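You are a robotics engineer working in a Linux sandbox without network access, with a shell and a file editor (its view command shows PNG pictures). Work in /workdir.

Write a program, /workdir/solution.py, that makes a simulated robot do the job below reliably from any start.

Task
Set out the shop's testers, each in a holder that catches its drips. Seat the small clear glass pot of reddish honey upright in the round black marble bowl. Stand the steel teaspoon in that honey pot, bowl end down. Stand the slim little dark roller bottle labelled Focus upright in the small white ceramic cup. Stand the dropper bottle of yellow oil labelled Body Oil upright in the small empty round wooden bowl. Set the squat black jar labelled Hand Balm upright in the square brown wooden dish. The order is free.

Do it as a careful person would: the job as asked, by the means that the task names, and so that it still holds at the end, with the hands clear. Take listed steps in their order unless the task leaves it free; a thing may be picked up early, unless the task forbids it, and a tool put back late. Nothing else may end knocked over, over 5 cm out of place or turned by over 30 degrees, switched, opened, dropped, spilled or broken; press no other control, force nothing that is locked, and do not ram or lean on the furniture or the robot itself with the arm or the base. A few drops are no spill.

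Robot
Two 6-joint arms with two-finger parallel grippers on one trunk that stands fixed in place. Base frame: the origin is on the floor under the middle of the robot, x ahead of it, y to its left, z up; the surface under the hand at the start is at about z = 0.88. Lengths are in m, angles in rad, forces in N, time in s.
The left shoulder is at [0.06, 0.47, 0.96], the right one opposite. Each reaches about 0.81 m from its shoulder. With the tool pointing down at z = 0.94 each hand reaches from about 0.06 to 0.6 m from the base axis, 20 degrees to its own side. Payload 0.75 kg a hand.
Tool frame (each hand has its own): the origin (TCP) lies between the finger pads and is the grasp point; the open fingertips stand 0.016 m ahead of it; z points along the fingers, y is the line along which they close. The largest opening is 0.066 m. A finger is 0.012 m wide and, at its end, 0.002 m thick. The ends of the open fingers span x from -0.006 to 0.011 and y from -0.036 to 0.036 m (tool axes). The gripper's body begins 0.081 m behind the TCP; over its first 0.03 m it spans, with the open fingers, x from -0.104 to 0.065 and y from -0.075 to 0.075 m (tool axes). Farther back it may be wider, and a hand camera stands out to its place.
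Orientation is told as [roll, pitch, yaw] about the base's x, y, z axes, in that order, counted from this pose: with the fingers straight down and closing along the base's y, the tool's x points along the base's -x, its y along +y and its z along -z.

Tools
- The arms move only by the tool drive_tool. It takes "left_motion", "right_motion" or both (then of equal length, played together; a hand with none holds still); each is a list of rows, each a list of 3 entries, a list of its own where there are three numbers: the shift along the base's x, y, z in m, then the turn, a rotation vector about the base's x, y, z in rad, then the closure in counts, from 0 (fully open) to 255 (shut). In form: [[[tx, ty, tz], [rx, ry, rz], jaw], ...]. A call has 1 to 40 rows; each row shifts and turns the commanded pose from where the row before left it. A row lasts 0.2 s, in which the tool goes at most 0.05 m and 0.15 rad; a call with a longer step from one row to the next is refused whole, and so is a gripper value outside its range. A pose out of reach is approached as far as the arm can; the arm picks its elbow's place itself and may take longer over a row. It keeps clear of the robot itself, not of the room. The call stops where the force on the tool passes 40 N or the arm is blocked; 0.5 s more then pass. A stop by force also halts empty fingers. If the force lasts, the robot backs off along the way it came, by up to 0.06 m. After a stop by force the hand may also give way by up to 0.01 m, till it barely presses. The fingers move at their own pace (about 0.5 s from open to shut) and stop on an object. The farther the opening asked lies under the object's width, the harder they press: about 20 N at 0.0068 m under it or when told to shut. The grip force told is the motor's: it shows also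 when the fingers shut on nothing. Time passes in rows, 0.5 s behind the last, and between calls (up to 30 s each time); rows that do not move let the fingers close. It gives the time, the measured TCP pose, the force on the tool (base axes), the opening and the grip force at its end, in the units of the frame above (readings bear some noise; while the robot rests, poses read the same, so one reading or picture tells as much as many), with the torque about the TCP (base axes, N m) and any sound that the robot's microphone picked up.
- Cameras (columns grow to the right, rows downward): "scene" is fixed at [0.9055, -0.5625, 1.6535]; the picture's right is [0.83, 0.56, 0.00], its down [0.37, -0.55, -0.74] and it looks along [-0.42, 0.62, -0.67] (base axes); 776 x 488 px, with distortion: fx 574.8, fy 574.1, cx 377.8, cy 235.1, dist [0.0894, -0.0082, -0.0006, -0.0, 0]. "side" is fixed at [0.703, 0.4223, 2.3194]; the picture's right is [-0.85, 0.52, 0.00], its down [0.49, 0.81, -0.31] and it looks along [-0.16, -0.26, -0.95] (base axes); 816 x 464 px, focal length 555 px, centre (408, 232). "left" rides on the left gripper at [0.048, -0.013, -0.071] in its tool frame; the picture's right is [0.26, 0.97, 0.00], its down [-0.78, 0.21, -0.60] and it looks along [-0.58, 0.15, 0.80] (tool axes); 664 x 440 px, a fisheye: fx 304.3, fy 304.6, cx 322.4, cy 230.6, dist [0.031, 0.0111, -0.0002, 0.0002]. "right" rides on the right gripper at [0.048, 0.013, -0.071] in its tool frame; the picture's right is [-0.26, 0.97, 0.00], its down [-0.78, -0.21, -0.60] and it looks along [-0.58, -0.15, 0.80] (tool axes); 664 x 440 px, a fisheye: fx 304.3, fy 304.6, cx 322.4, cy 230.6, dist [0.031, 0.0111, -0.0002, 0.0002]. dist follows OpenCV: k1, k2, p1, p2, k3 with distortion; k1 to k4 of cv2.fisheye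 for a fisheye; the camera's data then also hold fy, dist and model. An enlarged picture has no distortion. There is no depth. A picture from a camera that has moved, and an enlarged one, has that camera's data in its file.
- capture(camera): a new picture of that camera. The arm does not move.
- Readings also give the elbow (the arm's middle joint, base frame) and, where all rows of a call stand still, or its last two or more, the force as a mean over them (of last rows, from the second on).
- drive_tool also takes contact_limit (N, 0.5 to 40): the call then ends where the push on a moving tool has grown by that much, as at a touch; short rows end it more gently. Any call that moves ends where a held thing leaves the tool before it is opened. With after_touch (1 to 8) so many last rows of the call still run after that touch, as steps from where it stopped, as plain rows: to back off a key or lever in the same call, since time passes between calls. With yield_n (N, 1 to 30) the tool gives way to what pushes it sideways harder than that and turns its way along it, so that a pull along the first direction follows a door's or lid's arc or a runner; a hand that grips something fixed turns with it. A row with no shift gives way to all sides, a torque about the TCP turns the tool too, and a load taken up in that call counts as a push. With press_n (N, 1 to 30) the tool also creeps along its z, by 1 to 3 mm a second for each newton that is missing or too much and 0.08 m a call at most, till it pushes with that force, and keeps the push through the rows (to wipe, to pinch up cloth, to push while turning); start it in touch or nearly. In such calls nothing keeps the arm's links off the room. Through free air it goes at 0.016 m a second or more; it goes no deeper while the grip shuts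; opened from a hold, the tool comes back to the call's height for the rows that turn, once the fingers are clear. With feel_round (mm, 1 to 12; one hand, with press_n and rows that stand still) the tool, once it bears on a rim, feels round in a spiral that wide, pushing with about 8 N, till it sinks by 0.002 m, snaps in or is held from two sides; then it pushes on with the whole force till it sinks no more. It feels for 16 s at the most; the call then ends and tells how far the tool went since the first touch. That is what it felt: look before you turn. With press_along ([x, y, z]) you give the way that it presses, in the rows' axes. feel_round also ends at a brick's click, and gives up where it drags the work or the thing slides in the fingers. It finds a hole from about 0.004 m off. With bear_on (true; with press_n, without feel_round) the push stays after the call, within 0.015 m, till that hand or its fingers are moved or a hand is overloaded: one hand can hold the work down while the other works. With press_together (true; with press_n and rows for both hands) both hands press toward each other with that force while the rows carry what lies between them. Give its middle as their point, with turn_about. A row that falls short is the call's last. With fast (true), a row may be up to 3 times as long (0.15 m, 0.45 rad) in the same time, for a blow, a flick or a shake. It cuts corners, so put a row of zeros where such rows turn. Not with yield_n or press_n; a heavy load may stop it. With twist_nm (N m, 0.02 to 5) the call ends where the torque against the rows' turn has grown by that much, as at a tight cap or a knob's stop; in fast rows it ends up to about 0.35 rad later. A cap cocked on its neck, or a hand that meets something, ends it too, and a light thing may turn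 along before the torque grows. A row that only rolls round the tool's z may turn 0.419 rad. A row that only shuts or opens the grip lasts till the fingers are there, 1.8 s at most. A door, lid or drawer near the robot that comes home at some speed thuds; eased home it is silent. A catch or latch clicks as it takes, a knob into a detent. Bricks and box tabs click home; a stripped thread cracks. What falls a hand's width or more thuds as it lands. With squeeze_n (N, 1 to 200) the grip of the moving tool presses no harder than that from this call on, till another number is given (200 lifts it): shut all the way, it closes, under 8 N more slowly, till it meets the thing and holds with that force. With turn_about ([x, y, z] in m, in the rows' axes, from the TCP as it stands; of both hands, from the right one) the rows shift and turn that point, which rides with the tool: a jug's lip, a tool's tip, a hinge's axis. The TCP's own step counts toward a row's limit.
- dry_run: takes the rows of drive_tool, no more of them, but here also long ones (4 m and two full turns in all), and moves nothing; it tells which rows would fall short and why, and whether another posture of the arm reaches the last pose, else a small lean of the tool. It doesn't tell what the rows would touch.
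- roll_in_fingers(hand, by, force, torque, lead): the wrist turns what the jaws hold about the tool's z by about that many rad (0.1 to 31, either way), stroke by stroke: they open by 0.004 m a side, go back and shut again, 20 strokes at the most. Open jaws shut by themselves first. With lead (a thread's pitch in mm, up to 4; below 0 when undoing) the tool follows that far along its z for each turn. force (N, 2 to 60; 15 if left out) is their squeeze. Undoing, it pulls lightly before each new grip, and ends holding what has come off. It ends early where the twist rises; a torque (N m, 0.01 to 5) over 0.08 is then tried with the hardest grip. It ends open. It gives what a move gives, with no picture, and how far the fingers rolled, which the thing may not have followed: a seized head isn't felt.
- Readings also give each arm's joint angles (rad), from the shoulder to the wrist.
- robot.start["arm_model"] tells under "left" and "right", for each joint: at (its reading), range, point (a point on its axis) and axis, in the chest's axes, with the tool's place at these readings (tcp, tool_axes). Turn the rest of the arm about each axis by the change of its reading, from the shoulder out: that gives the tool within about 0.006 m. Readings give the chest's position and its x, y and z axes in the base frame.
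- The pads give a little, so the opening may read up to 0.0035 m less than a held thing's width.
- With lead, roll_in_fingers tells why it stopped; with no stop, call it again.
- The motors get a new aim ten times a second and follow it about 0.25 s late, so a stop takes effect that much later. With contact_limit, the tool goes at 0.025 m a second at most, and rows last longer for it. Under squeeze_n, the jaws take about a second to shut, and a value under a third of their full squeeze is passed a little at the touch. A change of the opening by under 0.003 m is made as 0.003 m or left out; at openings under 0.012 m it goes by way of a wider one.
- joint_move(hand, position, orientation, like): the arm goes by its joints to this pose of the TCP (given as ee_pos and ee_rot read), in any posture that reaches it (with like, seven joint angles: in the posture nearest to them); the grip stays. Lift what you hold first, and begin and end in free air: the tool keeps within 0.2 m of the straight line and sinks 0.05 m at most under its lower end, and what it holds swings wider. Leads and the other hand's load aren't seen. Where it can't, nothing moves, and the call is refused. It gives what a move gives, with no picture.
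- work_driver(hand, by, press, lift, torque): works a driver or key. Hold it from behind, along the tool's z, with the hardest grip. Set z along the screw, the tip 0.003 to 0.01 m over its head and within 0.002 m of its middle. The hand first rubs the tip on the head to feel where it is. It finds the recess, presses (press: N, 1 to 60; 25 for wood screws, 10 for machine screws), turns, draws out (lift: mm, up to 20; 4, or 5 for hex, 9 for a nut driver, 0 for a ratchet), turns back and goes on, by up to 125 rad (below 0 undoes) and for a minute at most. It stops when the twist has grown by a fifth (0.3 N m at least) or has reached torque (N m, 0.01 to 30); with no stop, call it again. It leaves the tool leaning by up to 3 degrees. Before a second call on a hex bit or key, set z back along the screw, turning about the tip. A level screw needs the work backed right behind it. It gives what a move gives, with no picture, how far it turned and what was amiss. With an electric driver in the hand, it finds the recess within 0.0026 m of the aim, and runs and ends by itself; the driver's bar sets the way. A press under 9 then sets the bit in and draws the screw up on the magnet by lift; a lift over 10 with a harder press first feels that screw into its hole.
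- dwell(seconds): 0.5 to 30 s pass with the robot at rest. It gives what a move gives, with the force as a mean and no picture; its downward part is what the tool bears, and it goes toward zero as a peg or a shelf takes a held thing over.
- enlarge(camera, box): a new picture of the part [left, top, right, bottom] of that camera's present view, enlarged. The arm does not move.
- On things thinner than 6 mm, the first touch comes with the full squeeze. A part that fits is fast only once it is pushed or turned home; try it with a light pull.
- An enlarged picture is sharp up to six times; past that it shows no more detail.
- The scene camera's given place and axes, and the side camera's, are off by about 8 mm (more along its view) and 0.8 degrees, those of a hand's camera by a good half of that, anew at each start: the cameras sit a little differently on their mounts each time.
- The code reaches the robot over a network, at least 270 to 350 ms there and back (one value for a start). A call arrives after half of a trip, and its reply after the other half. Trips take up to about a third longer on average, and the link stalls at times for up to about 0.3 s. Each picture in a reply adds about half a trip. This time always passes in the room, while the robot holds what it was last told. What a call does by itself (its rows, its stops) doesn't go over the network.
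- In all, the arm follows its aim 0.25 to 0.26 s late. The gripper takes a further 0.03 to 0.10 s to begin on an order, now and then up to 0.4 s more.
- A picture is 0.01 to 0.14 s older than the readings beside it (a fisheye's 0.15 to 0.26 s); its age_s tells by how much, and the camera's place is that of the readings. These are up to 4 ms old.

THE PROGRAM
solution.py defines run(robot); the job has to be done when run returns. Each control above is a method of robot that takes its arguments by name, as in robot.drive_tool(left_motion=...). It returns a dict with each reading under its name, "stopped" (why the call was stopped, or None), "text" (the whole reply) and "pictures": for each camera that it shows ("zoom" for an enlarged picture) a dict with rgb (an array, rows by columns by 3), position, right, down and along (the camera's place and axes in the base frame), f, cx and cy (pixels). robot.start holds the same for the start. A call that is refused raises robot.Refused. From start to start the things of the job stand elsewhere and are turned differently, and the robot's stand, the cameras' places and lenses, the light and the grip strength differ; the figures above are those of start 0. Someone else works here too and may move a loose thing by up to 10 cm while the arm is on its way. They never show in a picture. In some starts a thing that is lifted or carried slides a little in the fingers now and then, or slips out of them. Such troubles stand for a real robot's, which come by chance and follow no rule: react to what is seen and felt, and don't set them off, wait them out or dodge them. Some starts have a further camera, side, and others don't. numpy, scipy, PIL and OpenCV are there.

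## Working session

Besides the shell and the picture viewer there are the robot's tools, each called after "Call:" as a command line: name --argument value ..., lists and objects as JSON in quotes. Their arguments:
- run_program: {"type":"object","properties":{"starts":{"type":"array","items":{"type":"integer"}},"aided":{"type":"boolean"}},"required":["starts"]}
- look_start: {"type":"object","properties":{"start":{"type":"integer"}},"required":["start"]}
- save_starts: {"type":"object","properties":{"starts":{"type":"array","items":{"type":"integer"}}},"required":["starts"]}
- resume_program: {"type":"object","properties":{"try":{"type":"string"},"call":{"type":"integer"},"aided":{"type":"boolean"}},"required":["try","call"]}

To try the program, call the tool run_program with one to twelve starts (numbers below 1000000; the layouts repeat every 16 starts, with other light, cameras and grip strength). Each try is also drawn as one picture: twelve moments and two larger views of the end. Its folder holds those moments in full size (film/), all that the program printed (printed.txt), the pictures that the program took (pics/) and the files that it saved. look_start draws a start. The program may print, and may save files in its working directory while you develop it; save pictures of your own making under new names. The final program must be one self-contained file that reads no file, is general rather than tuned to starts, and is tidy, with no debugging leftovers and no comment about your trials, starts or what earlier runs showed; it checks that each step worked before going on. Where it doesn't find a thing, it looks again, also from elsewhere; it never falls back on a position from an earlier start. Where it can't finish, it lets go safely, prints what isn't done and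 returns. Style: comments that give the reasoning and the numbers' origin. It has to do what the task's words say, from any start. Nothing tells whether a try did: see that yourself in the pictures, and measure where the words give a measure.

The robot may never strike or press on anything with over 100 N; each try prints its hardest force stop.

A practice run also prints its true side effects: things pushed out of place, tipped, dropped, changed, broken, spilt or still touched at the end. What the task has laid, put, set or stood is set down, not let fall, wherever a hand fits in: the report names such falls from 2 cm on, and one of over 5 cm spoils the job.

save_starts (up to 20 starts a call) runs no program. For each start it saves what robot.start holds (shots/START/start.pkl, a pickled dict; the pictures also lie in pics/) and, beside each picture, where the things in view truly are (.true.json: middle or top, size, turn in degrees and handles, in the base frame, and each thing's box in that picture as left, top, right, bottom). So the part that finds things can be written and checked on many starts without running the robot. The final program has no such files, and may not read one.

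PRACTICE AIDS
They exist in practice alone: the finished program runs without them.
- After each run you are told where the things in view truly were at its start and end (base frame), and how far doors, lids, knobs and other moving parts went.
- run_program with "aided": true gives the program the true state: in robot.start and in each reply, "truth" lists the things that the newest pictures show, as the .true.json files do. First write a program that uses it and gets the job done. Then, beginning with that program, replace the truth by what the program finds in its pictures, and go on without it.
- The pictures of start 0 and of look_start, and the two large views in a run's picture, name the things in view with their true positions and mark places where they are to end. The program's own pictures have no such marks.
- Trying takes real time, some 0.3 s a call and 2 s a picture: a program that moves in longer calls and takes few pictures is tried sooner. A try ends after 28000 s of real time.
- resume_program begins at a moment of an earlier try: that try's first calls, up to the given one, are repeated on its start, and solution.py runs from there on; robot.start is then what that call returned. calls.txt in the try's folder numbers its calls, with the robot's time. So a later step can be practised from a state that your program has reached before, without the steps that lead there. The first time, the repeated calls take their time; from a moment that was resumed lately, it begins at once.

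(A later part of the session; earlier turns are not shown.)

```bash
cd /workdir && ls -la . src runs && cat src/a_head.py src/b_arm.py src/c_view.py
```

```text
.:
total 92
drwxr-xr-x  8 agent agent  4096 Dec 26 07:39 .
drwxr-xr-x 22 root  root   4096 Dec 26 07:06 ..
-rw-r--r--  1 agent agent  4050 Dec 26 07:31 fing.py
-rw-r--r--  1 agent agent  2743 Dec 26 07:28 kin0.py
-rw-r--r--  1 agent agent  2195 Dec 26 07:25 lib0.py
-rw-r--r--  1 agent agent   701 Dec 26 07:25 mont.py
drwxr-xr-x  2 agent agent  4096 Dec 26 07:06 pics
-rw-r--r--  1 agent agent  1728 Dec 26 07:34 prof.py
drwxr-xr-x 11 agent agent  4096 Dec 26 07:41 runs
drwxr-xr-x 18 agent agent  4096 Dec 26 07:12 shots
-rw-r--r--  1 agent agent 22400 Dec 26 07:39 solution.py
drwxr-xr-x  2 agent agent  4096 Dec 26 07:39 src
drwxr-xr-x  3 agent agent  4096 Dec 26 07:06 start0
-rw-r--r--  1 agent agent   750 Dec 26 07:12 summ.py
-rw-r--r--  1 agent agent   425 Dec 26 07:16 t1.py
-rw-r--r--  1 agent agent  4650 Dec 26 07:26 tex.py
drwxr-xr-x  2 agent agent  4096 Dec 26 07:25 v

runs:
total 44
drwxr-xr-x 11 agent agent 4096 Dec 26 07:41 .
drwxr-xr-x  8 agent agent 4096 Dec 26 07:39 ..
drwxr-xr-x  4 agent agent 4096 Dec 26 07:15 002_start0
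drwxr-xr-x  4 agent agent 4096 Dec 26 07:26 003_start0
drwxr-xr-x  4 agent agent 4096 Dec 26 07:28 003_start1
drwxr-xr-x  4 agent agent 4096 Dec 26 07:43 004_start1
drwxr-xr-x  4 agent agent 4096 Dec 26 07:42 004_start10
drwxr-xr-x  4 agent agent 4096 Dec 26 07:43 004_start13
drwxr-xr-x  4 agent agent 4096 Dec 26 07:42 004_start3
drwxr-xr-x  4 agent agent 4096 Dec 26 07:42 004_start4
drwxr-xr-x  4 agent agent 4096 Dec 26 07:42 004_start6

src:
total 44
drwxr-xr-x 2 agent agent  4096 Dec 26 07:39 .
drwxr-xr-x 8 agent agent  4096 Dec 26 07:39 ..
-rw-r--r-- 1 agent agent  2911 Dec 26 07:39 a_head.py
-rw-r--r-- 1 agent agent  4229 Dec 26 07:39 b_arm.py
-rw-r--r-- 1 agent agent  1710 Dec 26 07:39 c_view.py
-rw-r--r-- 1 agent agent 10586 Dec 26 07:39 d_grain.py
-rw-r--r-- 1 agent agent   707 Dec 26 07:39 dev.py
-rw-r--r-- 1 agent agent  2257 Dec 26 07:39 z_test1.py
"""Sets out the shop's testers, each in its holder.

The readings of this robot are several degrees off, so the program first calibrates itself on the
grain of the table, which the fixed cameras and the hand cameras all see.  Things are found by
colour and then measured by fitting their known outlines.  Each is moved with a grasp that is
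planned for reach and clearance, and is checked in fresh pictures before and after every step.

Lengths are in m and angles in rad unless a table says mm.  A pose is a 4 x 4 matrix.  An "aim" is
(x, y, z, yaw, tilt) of the point between the fingertips, with the closing line kept level: the
fingers lean from straight down by `tilt` toward the direction `yaw`.
"""
from functools import cached_property

import cv2
import numpy as np
from scipy.optimize import least_squares
from scipy.spatial.transform import Rotation

MM = 0.001
DEG = np.pi / 180
TABLE_Z = 0.88                            # from the robot's description; calibration refines it
WORK_AREA = (0.22, 0.70, -0.56, 0.46)     # x and y limits of what the hands can reach on the table
SIDES = {"left": 1, "right": -1}          # sign of y on each arm's own side


class Trouble(Exception):
    """A step did not work; the caller looks again and retries, or gives the step up."""


# ---------------------------------------------------------------------------------------------
# Geometry
# ---------------------------------------------------------------------------------------------

def pose(rotation=None, place=(0, 0, 0)):
    out = np.eye(4)
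    if rotation is not None:
        out[:3, :3] = rotation
    out[:3, 3] = place
    return out


def turn(vector):
    return Rotation.from_rotvec(vector).as_matrix()


def turn_y(angle):
    c, s = np.cos(angle), np.sin(angle)
    return np.array([[c, 0, s], [0, 1, 0], [-s, 0, c]])


def turn_z(angle):
    c, s = np.cos(angle), np.sin(angle)
    return np.array([[c, -s, 0], [s, c, 0], [0, 0, 1]])


def nudged(frame, change):
    """The pose turned about its own origin by change[:3] and shifted by change[3:]."""
    return pose(turn(change[:3]) @ frame[:3, :3], frame[:3, 3] + change[3:])


def apply(frame, points):
    return np.asarray(points) @ frame[:3, :3].T + frame[:3, 3]


def inverse(frame):
    return pose(frame[:3, :3].T, -frame[:3, :3].T @ frame[:3, 3])


def unit(vectors):
    return vectors / (np.linalg.norm(vectors, axis=-1, keepdims=True) + 1e-12)


def wrap(angle):
    return (angle + np.pi) % (2 * np.pi) - np.pi


def grid(*axes):
    return np.stack(np.meshgrid(*axes, indexing="ij"), -1).reshape(-1, len(axes))


def blur(image, sigma):
    return cv2.GaussianBlur(image, (0, 0), sigma)


def lookup(image, pixels):
    """Bilinear samples of an image at an (n, m, 2) array of pixel places; 0 outside it."""
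    pixels = pixels.astype(np.float32)
    return cv2.remap(image, pixels[..., 0], pixels[..., 1], cv2.INTER_LINEAR)


# ---------------------------------------------------------------------------------------------
# Arms
# ---------------------------------------------------------------------------------------------

FULL_OPENING = 0.066
# The 10 mm wide fingertips lie 3.5 mm off the tool's axis (measured in the hand cameras).  The
# fingers converge toward their ends, so they pinch just behind these.
PINCH = np.array([3.5, 0, 12]) * MM


def tool_pose(aim):
    rotation = turn_z(aim[3]) @ turn_y(np.pi - aim[4])
    return pose(rotation, aim[:3] - rotation @ PINCH)


class Arm:
    """Kinematics and calibration of one arm: waist, shoulder, elbow and a three-joint wrist."""

    def __init__(self, side, start):
        self.side = side
        model = start["arm_model"][side]
        points = np.array(model["point"])
        shoulder, elbow, wrist = points[1], points[3], points[5]
        self.shoulder = shoulder + start["chest position"]
        self.upper = np.linalg.norm(elbow - shoulder)
        self.fore = np.linalg.norm(wrist - elbow)
        self.hand = np.linalg.norm(model["tcp"] - wrist)
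        self.crank = np.arccos((elbow - shoulder)[2] / self.upper) - model["at"][1]
        self.limits = np.array(model["range"])[[0, 1, 3, 4, 5, 6]]
        self.take_readings(start)
        self.commanded = self.read.copy()
        self.jaw = 0
        self.given_mount = inverse(self.read) @ given_pose(start["pictures"][side])
        self.mount = self.given_mount         # true place of the camera in the tool frame
        self.offsets = np.zeros(6)            # true joint angles less those that are read
        self.trim = np.eye(4)                 # what the latest picture adds to that model

    def take_readings(self, reply):
        rotation = Rotation.from_euler("xyz", reply[self.side + "_ee_rot"]).as_matrix()
        self.read = pose(rotation @ turn_y(np.pi), reply[self.side + "_ee_pos"])
        self.opening = reply[self.side + "_opening"]

    def chain(self, joints):
        """Elbow, wrist and tool pose at these joint angles."""
        waist, shoulder, elbow, twist, bend, roll = joints
        plane = turn_z(waist)
        forearm = plane @ turn_y(shoulder + elbow)
        at_elbow = self.shoulder + self.upper * (plane @ turn_y(shoulder + self.crank))[:, 2]
        at_wrist = at_elbow + self.fore * forearm[:, 2]
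        rotation = forearm @ turn_z(twist) @ turn_y(bend) @ turn_z(roll)
        return at_elbow, at_wrist, pose(rotation, at_wrist + self.hand * rotation[:, 2])

    def joints(self, tool):
        """Joint angles, elbow up, for a tool pose; one that is too far gives a straight arm."""
        x, y, z = tool[:3, 3] - self.hand * tool[:3, 2] - self.shoulder
        waist, span = np.arctan2(y, x), np.linalg.norm([x, y, z])
        cosine = (span**2 - self.upper**2 - self.fore**2) / (2 * self.upper * self.fore)
        fold = np.arccos(np.clip(cosine, -1, 1))
        lean = np.arctan2(np.hypot(x, y), z) - np.arctan2(self.fore * np.sin(fold),
                                                          self.upper + self.fore * np.cos(fold))
        wrist = (turn_z(waist) @ turn_y(lean + fold)).T @ tool[:3, :3]
        return np.array([waist, lean - self.crank, fold + self.crank,
                         np.arctan2(wrist[1, 2], wrist[0, 2]),
                         np.arccos(np.clip(wrist[2, 2], -1, 1)),
                         np.arctan2(wrist[2, 1], -wrist[2, 0])])

    def modelled(self, read):
        return self.chain(self.joints(read) + self.offsets)[2]

    @property
    def tool(self):
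        """Where the tool truly is."""
        return self.trim @ self.modelled(self.read)

    def bearing(self, place):
        return np.arctan2(place[1] - self.shoulder[1], place[0] - self.shoulder[0])

    @property
    def aim(self):
        tool = self.tool
        place = apply(tool, PINCH)
        yaw = np.arctan2(-tool[0, 1], tool[1, 1])
        yaw = self.bearing(place) + wrap(yaw - self.bearing(place))
        return np.r_[place, yaw, np.arctan2(-tool[2, 0], -tool[2, 2])]

    def joints_to_read(self, aim):
        """What the joints read when the hand is truly at this aim."""
        return self.joints(inverse(self.trim) @ tool_pose(aim)) - self.offsets


# ---------------------------------------------------------------------------------------------
# Pictures
# ---------------------------------------------------------------------------------------------

def given_pose(picture):
    axes = np.array([picture["right"], picture["down"], picture["along"]]).T
    return pose(Rotation.from_matrix(axes).as_matrix(), picture["position"])


class View:
    """A picture with the best known pose of its camera."""

    def __init__(self, picture, camera):
        self.picture = picture
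        self.rgb = picture["rgb"]
        self.camera = camera
        self.height, self.width = self.rgb.shape[:2]

    def pixels(self, local):
        """Pixel places of points given in the camera's own axes."""
        lens = self.picture
        x, y, z = local[..., 0], local[..., 1], local[..., 2]
        if lens.get("model") == "fisheye":
            radius = np.hypot(x, y) + 1e-9
            angle = np.arctan2(radius, z)
            scale = angle * np.polyval([*lens["dist"][3::-1], 1], angle**2) / radius
        else:
            # The fixed cameras' tangential terms stay under a pixel and are left out.
            scale = 1 / np.maximum(z, 1e-3)
            if "dist" in lens:
                square = np.minimum((x * x + y * y) * scale**2, 2)
                scale = scale * (1 + square * (lens["dist"][0] + square * lens["dist"][1]))
        return np.stack([lens["f"] * scale * x + lens["cx"],
                         lens.get("fy", lens["f"]) * scale * y + lens["cy"]], -1)

    def project(self, points):
        return self.pixels(apply(inverse(self.camera), points))

    def rays(self, points):
        return unit(apply(inverse(self.camera), points))
```

```bash
cd /workdir && cat src/d_grain.py src/z_test1.py src/dev.py; cat mont.py
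```

```text
# ---------------------------------------------------------------------------------------------
# The table's grain as a map
# ---------------------------------------------------------------------------------------------

MAP_X = np.arange(0.17, 0.78, MM)
MAP_Y = np.arange(-0.62, 0.56, MM)


def map_points(cells):
    return np.c_[MAP_X[0] + cells[:, 0] * MM, MAP_Y[0] + cells[:, 1] * MM,
                 np.full(len(cells), TABLE_Z)]


def on_table(camera, rays):
    directions = rays @ camera[:3, :3].T
    return camera[:3, 3] + directions * ((TABLE_Z - camera[2, 3]) / directions[:, 2:])


def grain(view):
    """The wood's fine pattern laid flat at 1 mm a cell, and a mask of where it is seen."""
    colour = np.log(blur(view.rgb.astype(np.float32), 1) + 4)
    redness, yellowness = colour[..., 0] - colour[..., 1], colour[..., 1] - colour[..., 2]
    wood = ((redness > 0.05) & (redness < 0.55) & (redness < 1.6 * yellowness + 0.03)
            & (yellowness < 0.8) & (colour[..., 0] > np.log(40))).astype(np.uint8)
    wood = cv2.morphologyEx(wood, cv2.MORPH_CLOSE, np.ones((3, 3), np.uint8))
    wood = cv2.erode(wood, np.ones((5, 5), np.uint8), borderValue=0)
    shade = blur(np.log(view.rgb[..., :2].mean(-1, dtype=np.float32) + 8), 0.7)

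    # The mapping is smooth, so every 4th cell is projected and the rest interpolated.
    xs, ys = MAP_X[0] + (np.arange(0, len(MAP_X), 4) + 1.5) * MM, \
        MAP_Y[0] + (np.arange(0, len(MAP_Y), 4) + 1.5) * MM
    points = grid(xs, ys, [TABLE_Z]).reshape(len(xs), len(ys), 3)
    steep = unit(view.camera[:3, 3] - points)[..., 2]
    coarse = np.dstack([view.project(points), steep]).astype(np.float32)
    fine = cv2.resize(coarse, None, fx=4, fy=4)[:len(MAP_X), :len(MAP_Y)]
    flat = lookup(np.dstack([shade, wood.astype(np.float32)]), fine[..., :2])
    # Seen at under 18 degrees the grain is smeared out.
    mask = ((flat[..., 1] > 0.99) & (fine[..., 2] > np.sin(18 * DEG))).astype(np.float32)

    def mean(image, sigma):
        return blur(image * mask, sigma) / (blur(mask, sigma) + 1e-4)

    # A band of 1 to 3.5 mm drops noise, shadows and sheen; its strength is then evened out.
    band = mean(flat[..., 0], 1) - mean(flat[..., 0], 3.5)
    return band / np.sqrt(mean(band * band, 5) + 0.008**2) * mask, mask


class TableMap:
    """The grain as the fixed cameras see it; any picture of the table can be located on it."""

    def __init__(self, views):
        total = weight = 0
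        for view in views:
            pattern, mask = grain(view)
            total, weight = total + pattern, weight + mask
        self.pattern = total / np.maximum(weight, 1)
        self.mask = np.minimum(weight, 1)

    def matches(self, view, half, search):
        """Rays of the view's patches (2 * half mm wide) and the map points that they match."""
        pattern, mask = grain(view)
        size = (2 * half + 1,) * 2
        usable = (cv2.blur(mask, size) > 0.7) & (cv2.blur(self.mask, size) > 0.4)
        padded = np.pad(self.pattern, search)
        found = []
        for i, j in grid(*(np.arange(half, n - half, half) for n in mask.shape)):
            if not usable[i, j]:
                continue
            patch = pattern[i - half:i + half + 1, j - half:j + half + 1]
            window = padded[i - half:i + half + 1 + 2 * search, j - half:j + half + 1 + 2 * search]
            score = cv2.matchTemplate(window, patch, cv2.TM_CCORR) / (np.sum(patch**2) + 1e-6)
            a, b = np.unravel_index(score.argmax(), score.shape)
            if score[a, b] > 0.3 and 0 < a < 2 * search and 0 < b < 2 * search:
                found.append([i, j, i - search + a + summit(score[a - 1:a + 2, b]),
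                              j - search + b + summit(score[a, b - 1:b + 2])])
        found = np.reshape(found, (-1, 4))
        return view.rays(map_points(found[:, :2])), map_points(found[:, 2:])

    def locate(self, view, doubt_turn, doubt_shift):
        """Corrects view.camera, whose likely errors are given; returns the agreeing matches.

        Returns None and leaves the view alone where too little of the table is seen.
        """
        first = view.camera
        doubt = np.repeat([doubt_turn, doubt_shift], 3)
        change = np.zeros(6)
        passes = [(16, 10, 2 * MM), (12, 4, MM)]      # half patch, search, tolerance
        if doubt_turn > 0.5 * DEG:
            passes.insert(0, (18, 50, 5 * MM))
        for half, search, tolerance in passes:
            view.camera = nudged(first, change)
            rays, points = self.matches(view, half, search)
            if len(rays) < 12:
                break
            if search > 10:
                change[:3], agree = consensus_turn(view.camera, rays, points)
                rays, points = rays[agree], points[agree]

            def misfit(trial):
                # The grain runs along y, so a patch is placed twice as well in x.
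                error = on_table(nudged(first, trial), rays) - points
                return np.r_[(error[:, :2] / [tolerance / 2, tolerance]).ravel(), trial / doubt]

            change = least_squares(misfit, change, loss="cauchy", x_scale=doubt).x
        else:
            view.camera = nudged(first, change)
            agree = np.linalg.norm(on_table(view.camera, rays) - points, axis=1) < tolerance
            if agree.sum() >= max(12, 0.4 * len(agree)):
                return rays[agree], points[agree]
        view.camera = first
        return None


def summit(three):
    """Where the parabola through three samples peaks, counted from the middle one."""
    return 0.5 * (three[0] - three[2]) / (three[0] - 2 * three[1] + three[2] - 1e-9)


def consensus_turn(camera, rays, points):
    """The turn of the camera that most matches agree with, tried on pairs of them."""
    seen, wanted = rays @ camera[:3, :3].T, unit(points - camera[:3, 3])
    best, most = np.zeros(3), np.zeros(len(rays), bool)
    for pair in np.random.default_rng(0).integers(len(rays), size=(200, 2)):
        u, _, vt = np.linalg.svd(wanted[pair].T @ seen[pair])
        rotation = u @ np.diag([1, 1, np.linalg.det(u @ vt)]) @ vt
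        agree = np.linalg.norm(seen @ rotation.T - wanted, axis=1) < 1.1 * DEG
        if agree.sum() > most.sum():
            best, most = Rotation.from_matrix(rotation).as_rotvec(), agree
    return best, most


# Outline of the end of an open finger as its own camera sees it: up the outer edge, across the
# tip and back down the inner edge (tool frame, mm; fitted to pictures at several openings).
FINGER_OUTLINE = np.array([[15.9, 48.6, -20], [8.7, 33, 16], [-1.6, 32.8, 16],
                           [-13.6, 35.9, -20]]) * MM


def finger_edges(arm, views):
    """Points of the open fingers' outline, with their pixel places and normals in the views.

    The fingers stay put in the picture while the background changes, so the views are pooled.
    """
    points, tangents = [], []
    for side in (1, -1):
        corners = FINGER_OUTLINE * [1, side, 1]
        for a, b, count in zip(corners, corners[1:], (10, 4, 10)):
            points.append(np.linspace(a, b, count + 2)[1:-1])
            tangents.append(np.tile(side * unit(b - a), (count, 1)))
    points, tangents = np.vstack(points), np.vstack(tangents)
    lens, to_camera = views[0], inverse(arm.given_mount)
    along = unit(lens.pixels(apply(to_camera, points + MM * tangents))
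                 - lens.pixels(apply(to_camera, points)))
    outward = along[:, ::-1] * [-1, 1]
    # The fingers are dark grey; the background is brown or bright in most of the views.
    background = np.mean([np.clip(np.maximum((rgb[..., 0] - rgb[..., 2] - 8) / 20,
                                             (rgb[..., 1] - 90) / 40), 0, 1)
                          for rgb in (blur(v.rgb.astype(np.float32), 1) for v in views)], 0)
    steps = np.arange(-11, 12) * MM                   # over three times the mount's usual error
    trials = lens.pixels(apply(to_camera, points - grid(steps, steps, steps)[:, None]))
    contrast = lookup(background, trials + 2.5 * outward) - lookup(background, trials - 2.5 * outward)
    rough = trials[contrast.sum(1).argmax()]
    red = blur(np.mean([v.rgb[..., 0] for v in views], 0).astype(np.float32), 0.7)
    across = rough[:, None] + np.arange(-4, 4.1, 0.25)[:, None] * outward[:, None]
    rise = lookup(red, across + 0.7 * outward[:, None]) - lookup(red, across - 0.7 * outward[:, None])
    return points, across[np.arange(len(points)), rise.argmax(1)], outward


def calibrate(arms, scene, shots):
    """Fits joint offsets, camera mounts and the table's height; returns the scene camera's pose.

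    Each shot is (arm, view, rays, map points).  A map point is really a ray of the scene camera,
    so that camera's pose is fitted too.  The priors are the errors that the description gives.
    """
    arm_doubt = np.r_[[1.5 * DEG] * 6, [0.3 * DEG] * 3, [3 * MM] * 3, [MM] * 3]
    doubt = np.r_[[0.6 * DEG] * 3, [7 * MM] * 3, 3 * MM, arm_doubt, arm_doubt]
    sights = []
    for arm, view, rays, points in shots:
        some = np.linspace(0, len(rays) - 1, min(len(rays), 80)).astype(int)
        joints = arm.joints(given_pose(view.picture) @ inverse(arm.given_mount))
        sights.append((arm, joints, rays[some], unit(apply(inverse(scene), points[some]))))
    fingers = []
    for arm in arms:
        views = [view for owner, view, _, _ in shots if owner is arm]
        fingers.append((arm, views[0], *finger_edges(arm, views)))

    def adopt(values):
        for arm, own in zip(arms, values[7:].reshape(2, -1)):
            arm.offsets = own[:6]
            arm.mount = nudged(arm.given_mount, own[6:12])
            arm.trim = pose(place=own[12:] + [0, 0, values[6]])
        return nudged(scene, values[:6])

    def misfit(values):
        fixed = adopt(values)
        errors = [values / doubt]
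        # Matches in one picture share their errors, so each counts as if it were 2 mm off.
        for arm, joints, rays, scene_rays in sights:
            camera = arm.trim @ arm.chain(joints + arm.offsets)[2] @ arm.mount
            gap = on_table(camera, rays) - on_table(fixed, scene_rays)
            errors.append(gap[:, :2].ravel() / (2 * MM))
        for arm, lens, points, pixels, normals in fingers:
            gap = lens.pixels(apply(inverse(arm.mount), points)) - pixels
            errors.append(np.sum(gap * normals, 1) / 0.7)
        return np.concatenate(errors)

    rough = least_squares(misfit, np.zeros(len(doubt)), x_scale=doubt).x
    return adopt(least_squares(misfit, rough, x_scale=doubt, loss="soft_l1", f_scale=2).x)


class Shop:
    def __init__(self, robot):
        self.robot = robot
        self.arms = [Arm(side, robot.start) for side in SIDES]
    def move(self, arm, goal, step=0.035):
        start = arm.aim; goal=np.array(goal,float)
        d = goal-start
        n = int(max(np.linalg.norm(d[:3])/step, np.hypot(d[3],d[4])/0.11))+1
        rows=[]
        for k in range(1,n+1):
            T = arm.chain(arm.joints_to_read(start+d*k/n))[2]
            rows.append([(T[:3,3]-arm.commanded[:3,3]).tolist(), Rotation.from_matrix(T[:3,:3]@arm.commanded[:3,:3].T).as_rotvec().tolist(), arm.jaw])
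            arm.commanded=T
        sp=[]
        for r in rows:
            m=int(max(np.linalg.norm(r[0])/0.049,np.linalg.norm(r[1])/0.149))+1
            sp+=[[list(np.array(r[0])/m),list(np.array(r[1])/m),r[2]]]*m
        r=self.robot.drive_tool(**{arm.side+'_motion':sp+[[[0,0,0],[0,0,0],arm.jaw]]})
        for a in self.arms: a.take_readings(r)
        note('move',arm.side,arm.joints(arm.commanded),arm.joints(arm.read),r['stopped'])
    def park(self, arm):
        p=[0.12,0.2*SIDES[arm.side],1.10]
        self.move(arm,p+[arm.bearing(p),0])
    def zoom(self, name, points):
        v=View(self.robot.start['pictures'][name],given_pose(self.robot.start['pictures'][name]))
        u=v.project(points); lo=np.maximum(u.min(0),0); hi=np.minimum(u.max(0),[v.width,v.height])
        return self.robot.enlarge(camera=name,box=[int(x) for x in (*lo,*hi)])['pictures']['zoom']
def run(robot):
    s=Shop(robot)
    for a in s.arms: s.park(a)
    x0,x1,y0,y1=WORK_AREA
    for name in ('scene','side'):
        if name not in robot.start['pictures']: continue
        e=np.linspace(y0,y1,4)
        for a,b in zip(e,e[1:]): note('tile',name,s.zoom(name,grid([x0,x1],[a,b],[TABLE_Z])))
        note('wide',name,s.zoom(name,grid([x0+.05,x1-.1],[y0+.1,y1-.1],[TABLE_Z,TABLE_Z+.05])))
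    for arm in s.arms:
        k=SIDES[arm.side]
        for x,y,z,dy,t in [(0.33,0.33,1.10,-0.5,0),(0.36,0.1,1.11,0.9,0),(0.42,0.06,1.06,0,0.6),(0.45,0.2,1.06,1.9,0),(0.36,0.2,1.05,-0.7,0.4)]:
            p=[x,k*y,z]
            s.move(arm,p+[arm.bearing(p)+k*dy,t])
            note('shot',arm.side,robot.capture(camera=arm.side)['pictures'][arm.side],arm.read)
        s.park(arm)


# ======== practice-only recorder ========
import pickle as _pk, traceback as _tb, time as _tm
_NOTES=[]; _CALLS=[]
def note(*a): _NOTES.append((len(_CALLS),)+a)
_run=run
class _Rec:
    def __init__(s,r): s._r=r; s.start=r.start; s.Refused=r.Refused
    def __getattr__(s,n):
        f=getattr(s._r,n)
        def g(**k):
            try: o=f(**k)
            except s._r.Refused as e:
                _CALLS.append((n,k,{'refused':str(e)})); raise
            _CALLS.append((n,k,o)); return o
        return g
def run(robot):
    try: _run(_Rec(robot))
    except Exception:
        _tb.print_exc(); print(_tb.format_exc()[-600:])
    finally: _pk.dump((robot.start,_CALLS,_NOTES),open('log.pkl','wb'))
import cv2,numpy as np
def mont(ims,cols,path,size=None,rgb=True):
    if size is None: size=ims[0].shape[1::-1]
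    o=[]
    for im in ims:
        if im.ndim==2: im=np.dstack([im]*3)
        im=np.clip(im,0,255).astype(np.uint8)
        if rgb: im=im[...,::-1]
        k=min(size[0]/im.shape[1],size[1]/im.shape[0])
        r=cv2.resize(im,(int(im.shape[1]*k),int(im.shape[0]*k)),interpolation=cv2.INTER_AREA if k<1 else cv2.INTER_CUBIC)
        c=np.zeros((size[1],size[0],3),np.uint8);c[:r.shape[0],:r.shape[1]]=r;o.append(c)
    while len(o)%cols: o.append(np.zeros_like(o[0]))
    cv2.imwrite(path,np.vstack([np.hstack(o[i:i+cols]) for i in range(0,len(o),cols)]),[cv2.IMWRITE_JPEG_QUALITY,92])
```

```bash
cd /workdir && cat lib0.py prof.py summ.py; cat shots/1/pics/*scene*.true.json | head -c 3000; ls runs/004_start1 runs/004_start1/pics | head -40; cat runs/004_start1/printed.txt | head -40
```

```text
import numpy as np, json, pickle, cv2
from scipy.spatial.transform import Rotation as Rot
from scipy.optimize import least_squares
def camRp(p):
    R=np.array([p['right'],p['down'],p['along']],float).T
    u,s,vt=np.linalg.svd(R)
    return u@vt,np.array(p['position'],float)
def proj_c(p,X):
    f=p['f'];fy=p.get('fy',f);m=p.get('model')
    if m=='fisheye':
        r=np.hypot(X[...,0],X[...,1])+1e-12; th=np.arctan2(r,X[...,2]);k=p['dist'];t2=th*th
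        d=th*(1+t2*(k[0]+t2*(k[1]+t2*(k[2]+t2*k[3]))))/r
        x=X[...,0]*d;y=X[...,1]*d
    else:
        x=X[...,0]/X[...,2];y=X[...,1]/X[...,2]
        if m=='radial':
            k1,k2,p1,p2,k3=p['dist'];r2=x*x+y*y;d=1+r2*(k1+r2*(k2+r2*k3))
            x,y=x*d+2*p1*x*y+p2*(r2+2*x*x),y*d+p1*(r2+2*y*y)+2*p2*x*y
    return np.stack([f*x+p['cx'],fy*y+p['cy']],-1)
def proj(p,R,c,X): return proj_c(p,(X-c)@R)
def corners(t):
    s=np.array(t['size'])/2
    C=np.array([[a,b,c] for a in(-1,1) for b in(-1,1) for c in(-1,1)])*s
    return Rot.from_euler('z',t['yaw'],degrees=True).apply(C)+t['centre']
def truepose(p,things,verbose=False,skip=('carved pedestal tray',)):
    R0,c0=camRp(p);H,W=p['rgb'].shape[:2]
    T=[t for t in things if 'box' in t and t['name'] not in skip and t.get('tilt',0)==0]
    def res(x):
        R=Rot.from_rotvec(x[:3]).as_matrix()@R0;c=c0+x[3:]
        o=[]
        for t in T:
            u=proj(p,R,c,corners(t));b=np.r_[u.min(0),u.max(0)];B=np.array(t['box'])
            ok=(B>1)&(B<np.array([W,H,W,H])-2)
            o.append((b-B)*ok)
        return np.concatenate(o)
    r=least_squares(res,np.zeros(6),loss='soft_l1',f_scale=1,x_scale=[1,1,1,.3,.3,.3])
    if verbose:
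        for t,e in zip(T,r.fun.reshape(-1,4)): print(t['name'],e.round(1))
    return r.x,np.sqrt(np.mean(r.fun**2)),len(T)
ZT=0.88
def rectify(p,R,c,x0,x1,y0,y1,res,img=None,z=ZT):
    xs=np.arange(x0,x1,res);ys=np.arange(y0,y1,res)
    X=np.stack(list(np.meshgrid(xs,ys,indexing='ij'))+[np.full((len(xs),len(ys)),z)],-1)
    Xc=(X-c)@R
    u=proj_c(p,Xc).astype(np.float32)
    u[Xc[...,2]<0.25*np.linalg.norm(Xc,axis=-1)]=-10
    img=p['rgb'] if img is None else img
    return cv2.remap(img,u[...,0],u[...,1],cv2.INTER_LINEAR)
from lib0 import *
from mont import mont
def rv(w): return Rot.from_rotvec(w).as_matrix()
log=dict(pickle.load(open('runs/002_start0/log.pkl','rb')))
st,l3=pickle.load(open('runs/003_start0/log.pkl','rb'))
tiles=[l['pic'] for l in l3 if l['cam']=='scene' and l['tag']=='tile']
def view(p,xy,w,h0,h1,res):
    R,c=camRp(p);R=rv(np.radians([0.18,0.07,-1.74]))@R;c=c+np.array([-2.25,-9.09,-1.85])*1e-3
    d=np.r_[xy,0]-c*[1,1,0];d/=np.linalg.norm(d);s=np.array([d[1],-d[0],0])
    U,V=np.meshgrid(np.arange(-w,w,res),np.arange(h1,h0,-res))
    X=np.r_[xy,ZT]+U[...,None]*s+V[...,None]*[0,0,1.]
    u=proj(p,R,c,X).astype(np.float32);im=cv2.remap((255*(p['rgb']/255.)**.7).astype(np.uint8),u[...,0],u[...,1],cv2.INTER_CUBIC)
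    o=im.copy()
    for x in np.arange(-0.1,0.1,0.01): cv2.line(o,(int((x+w)/res),0),(int((x+w)/res),2000),(0,255,255) if abs(x)<1e-6 else (0,255,0),1)
    for z in np.arange(-0.1,0.2,0.01):
        cv2.line(o,(0,int((h1-z)/res)),(2000,int((h1-z)/res)),(0,255,0),1);cv2.putText(im,'%d'%round(z*1000),(0,int((h1-z)/res)),0,0.45,(255,255,255));cv2.putText(o,'%d'%round(z*1000),(0,int((h1-z)/res)),0,0.45,(255,255,255))
    print(np.degrees(np.arctan2(c[2]-0.91,np.linalg.norm(xy-c[:2]))))
    return cv2.addWeighted(o,.35,im,.65,0)
Z=lambda n: log['zoom_'+n]['pictures']['zoom']
A=np.array
mont([view(Z('honey'),A([.294,.081]),.04,-.03,.1,0.00016),view(Z('dropper'),A([.34,.18]),.04,-.025,.13,0.00019),view(Z('spoon'),A([.33,-.07]),.04,-.025,.1,0.00016),view(Z('jar'),A([.31,-.18]),.04,-.03,.1,0.00016)],4,'v/a.jpg',(500,820))
mont([view(Z('bowl'),A([.483,.052]),.08,-.07,.13,0.00025),view(tiles[1],A([.508,-.086]),.06,-.06,.1,0.0002),view(tiles[2],A([.465,.222]),.06,-.06,.1,0.0002)],3,'v/b.jpg',(640,800))
import json,glob,pickle,sys
import numpy as np
for s in range(16):
    T={}
    for f in glob.glob(f'shots/{s}/pics/*.true.json'):
        for t in json.load(open(f))['things']:
            T[(t['name'],'top' in t)]=t
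    st=pickle.load(open(f'shots/{s}/start.pkl','rb'))
    print('==',s,list(st['pictures']),st['left_ee_pos'],st['right_ee_pos'],st['chest position'],st['pictures']['scene']['position'],st['pictures']['scene']['f'],st['pictures']['scene']['rgb'].shape,st['pictures']['left']['f'])
    for k,t in sorted(T.items()):
        if k[0] in('small black cap','dropper cap','salve jar lid','honey pot'): continue
        print('   ',k[0].ljust(22),t.get('centre',t.get('top')),t['size'],t['yaw'],t.get('foot_top_z',''),t.get('handles',''))
{"time_s": 0.0, "things": [{"name": "glass honey pot", "centre": [0.413, 0.142, 0.914], "size": [0.062, 0.059, 0.067], "yaw": 8.0, "tilt": 0, "foot_top_z": [0.88, 0.947], "box": [433, 283, 475, 335]}, {"name": "black marble bowl", "top": [0.612, 0.137, 0.899], "size": [0.067, 0.067], "yaw": -161.0}, {"name": "roller bottle", "centre": [0.43, -0.02, 0.909], "size": [0.02, 0.02, 0.058], "yaw": -90.0, "tilt": 0, "foot_top_z": [0.88, 0.938], "box": [455, 231, 469, 251]}, {"name": "cup", "top": [0.574, -0.057, 0.885], "size": [0.047, 0.047], "yaw": 36.0}, {"name": "dropper bottle", "centre": [0.44, 0.23, 0.923], "size": [0.041, 0.041, 0.087], "yaw": -90.0, "tilt": 0, "foot_top_z": [0.88, 0.967], "box": [410, 332, 438, 374]}, {"name": "small bowl", "top": [0.56, 0.323, 0.887], "size": [0.046, 0.046], "yaw": -18.0}, {"name": "hand balm jar", "centre": [0.41, -0.13, 0.899], "size": [0.046, 0.045, 0.038], "yaw": -90.0, "tilt": 0, "foot_top_z": [0.88, 0.918], "box": [470, 197, 496, 215]}, {"name": "square wooden dish", "top": [0.424, -0.221, 0.886], "size": [0.043, 0.043], "yaw": -29.0}, {"name": "teaspoon", "centre": [0.367, -0.01, 0.887], "size": [0.14, 0.029, 0.014], "yaw": -87.0, "tilt": 0, "foot_top_z": [0.88, 0.894], "handles": [[0.366, 0.009, 0.887]],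 "box": [487, 226, 506, 290]}, {"name": "honey pot", "top": [0.413, 0.142, 0.885], "size": [0.038, 0.038], "yaw": 8.0}, {"name": "carved pedestal tray", "centre": [0.911, 0.341, 0.984], "size": [0.299, 0.159, 0.206], "yaw": -120.0, "tilt": 0, "foot_top_z": [0.881, 1.086], "box": [-37, 180, 200, 387]}, {"name": "small black cap", "centre": [0.43, -0.02, 0.94], "size": [0.019, 0.019, 0.027], "yaw": -90.0, "tilt": 0, "foot_top_z": [0.926, 0.953], "box": [457, 216, 471, 234]}, {"name": "salve jar lid", "centre": [0.41, -0.13, 0.915], "size": [0.048, 0.048, 0.012], "yaw": -90.0, "tilt": 0, "foot_top_z": [0.909, 0.921], "box": [471, 183, 498, 205]}, {"name": "dropper cap", "centre": [0.44, 0.23, 0.944], "size": [0.025, 0.025, 0.107], "yaw": -90.0, "tilt": 0, "foot_top_z": [0.891, 0.998], "box": [418, 319, 435, 345]}, {"name": "square wooden dish", "centre": [0.424, -0.221, 0.89], "size": [0.081, 0.081, 0.02], "yaw": -29.0, "tilt": 0, "foot_top_z": [0.88, 0.9], "box": [455, 146, 512, 185]}, {"name": "white ceramic cup", "centre": [0.574, -0.057, 0.9], "size": [0.07, 0.07, 0.04], "yaw": 36.0, "tilt": 0, "foot_top_z": [0.88, 0.92], "box": [370, 187, 408, 229]}]}runs/004_start1:
calls.txt
film
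film.png
log.pkl
pics
printed.txt
solution.py

runs/004_start1/pics:
000_left.json
000_left.png
000_right.json
000_right.png
000_scene.json
000_scene.png
000_side.json
000_side.png
004_zoom.json
004_zoom.png
005_zoom.json
005_zoom.png
006_zoom.json
006_zoom.png
007_zoom.json
007_zoom.png
008_zoom.json
008_zoom.png
009_zoom.json
009_zoom.png
010_zoom.json
010_zoom.png
011_zoom.json
011_zoom.png
014_left.json
014_left.png
016_left.json
016_left.png
019_left.json
019_left.png
```

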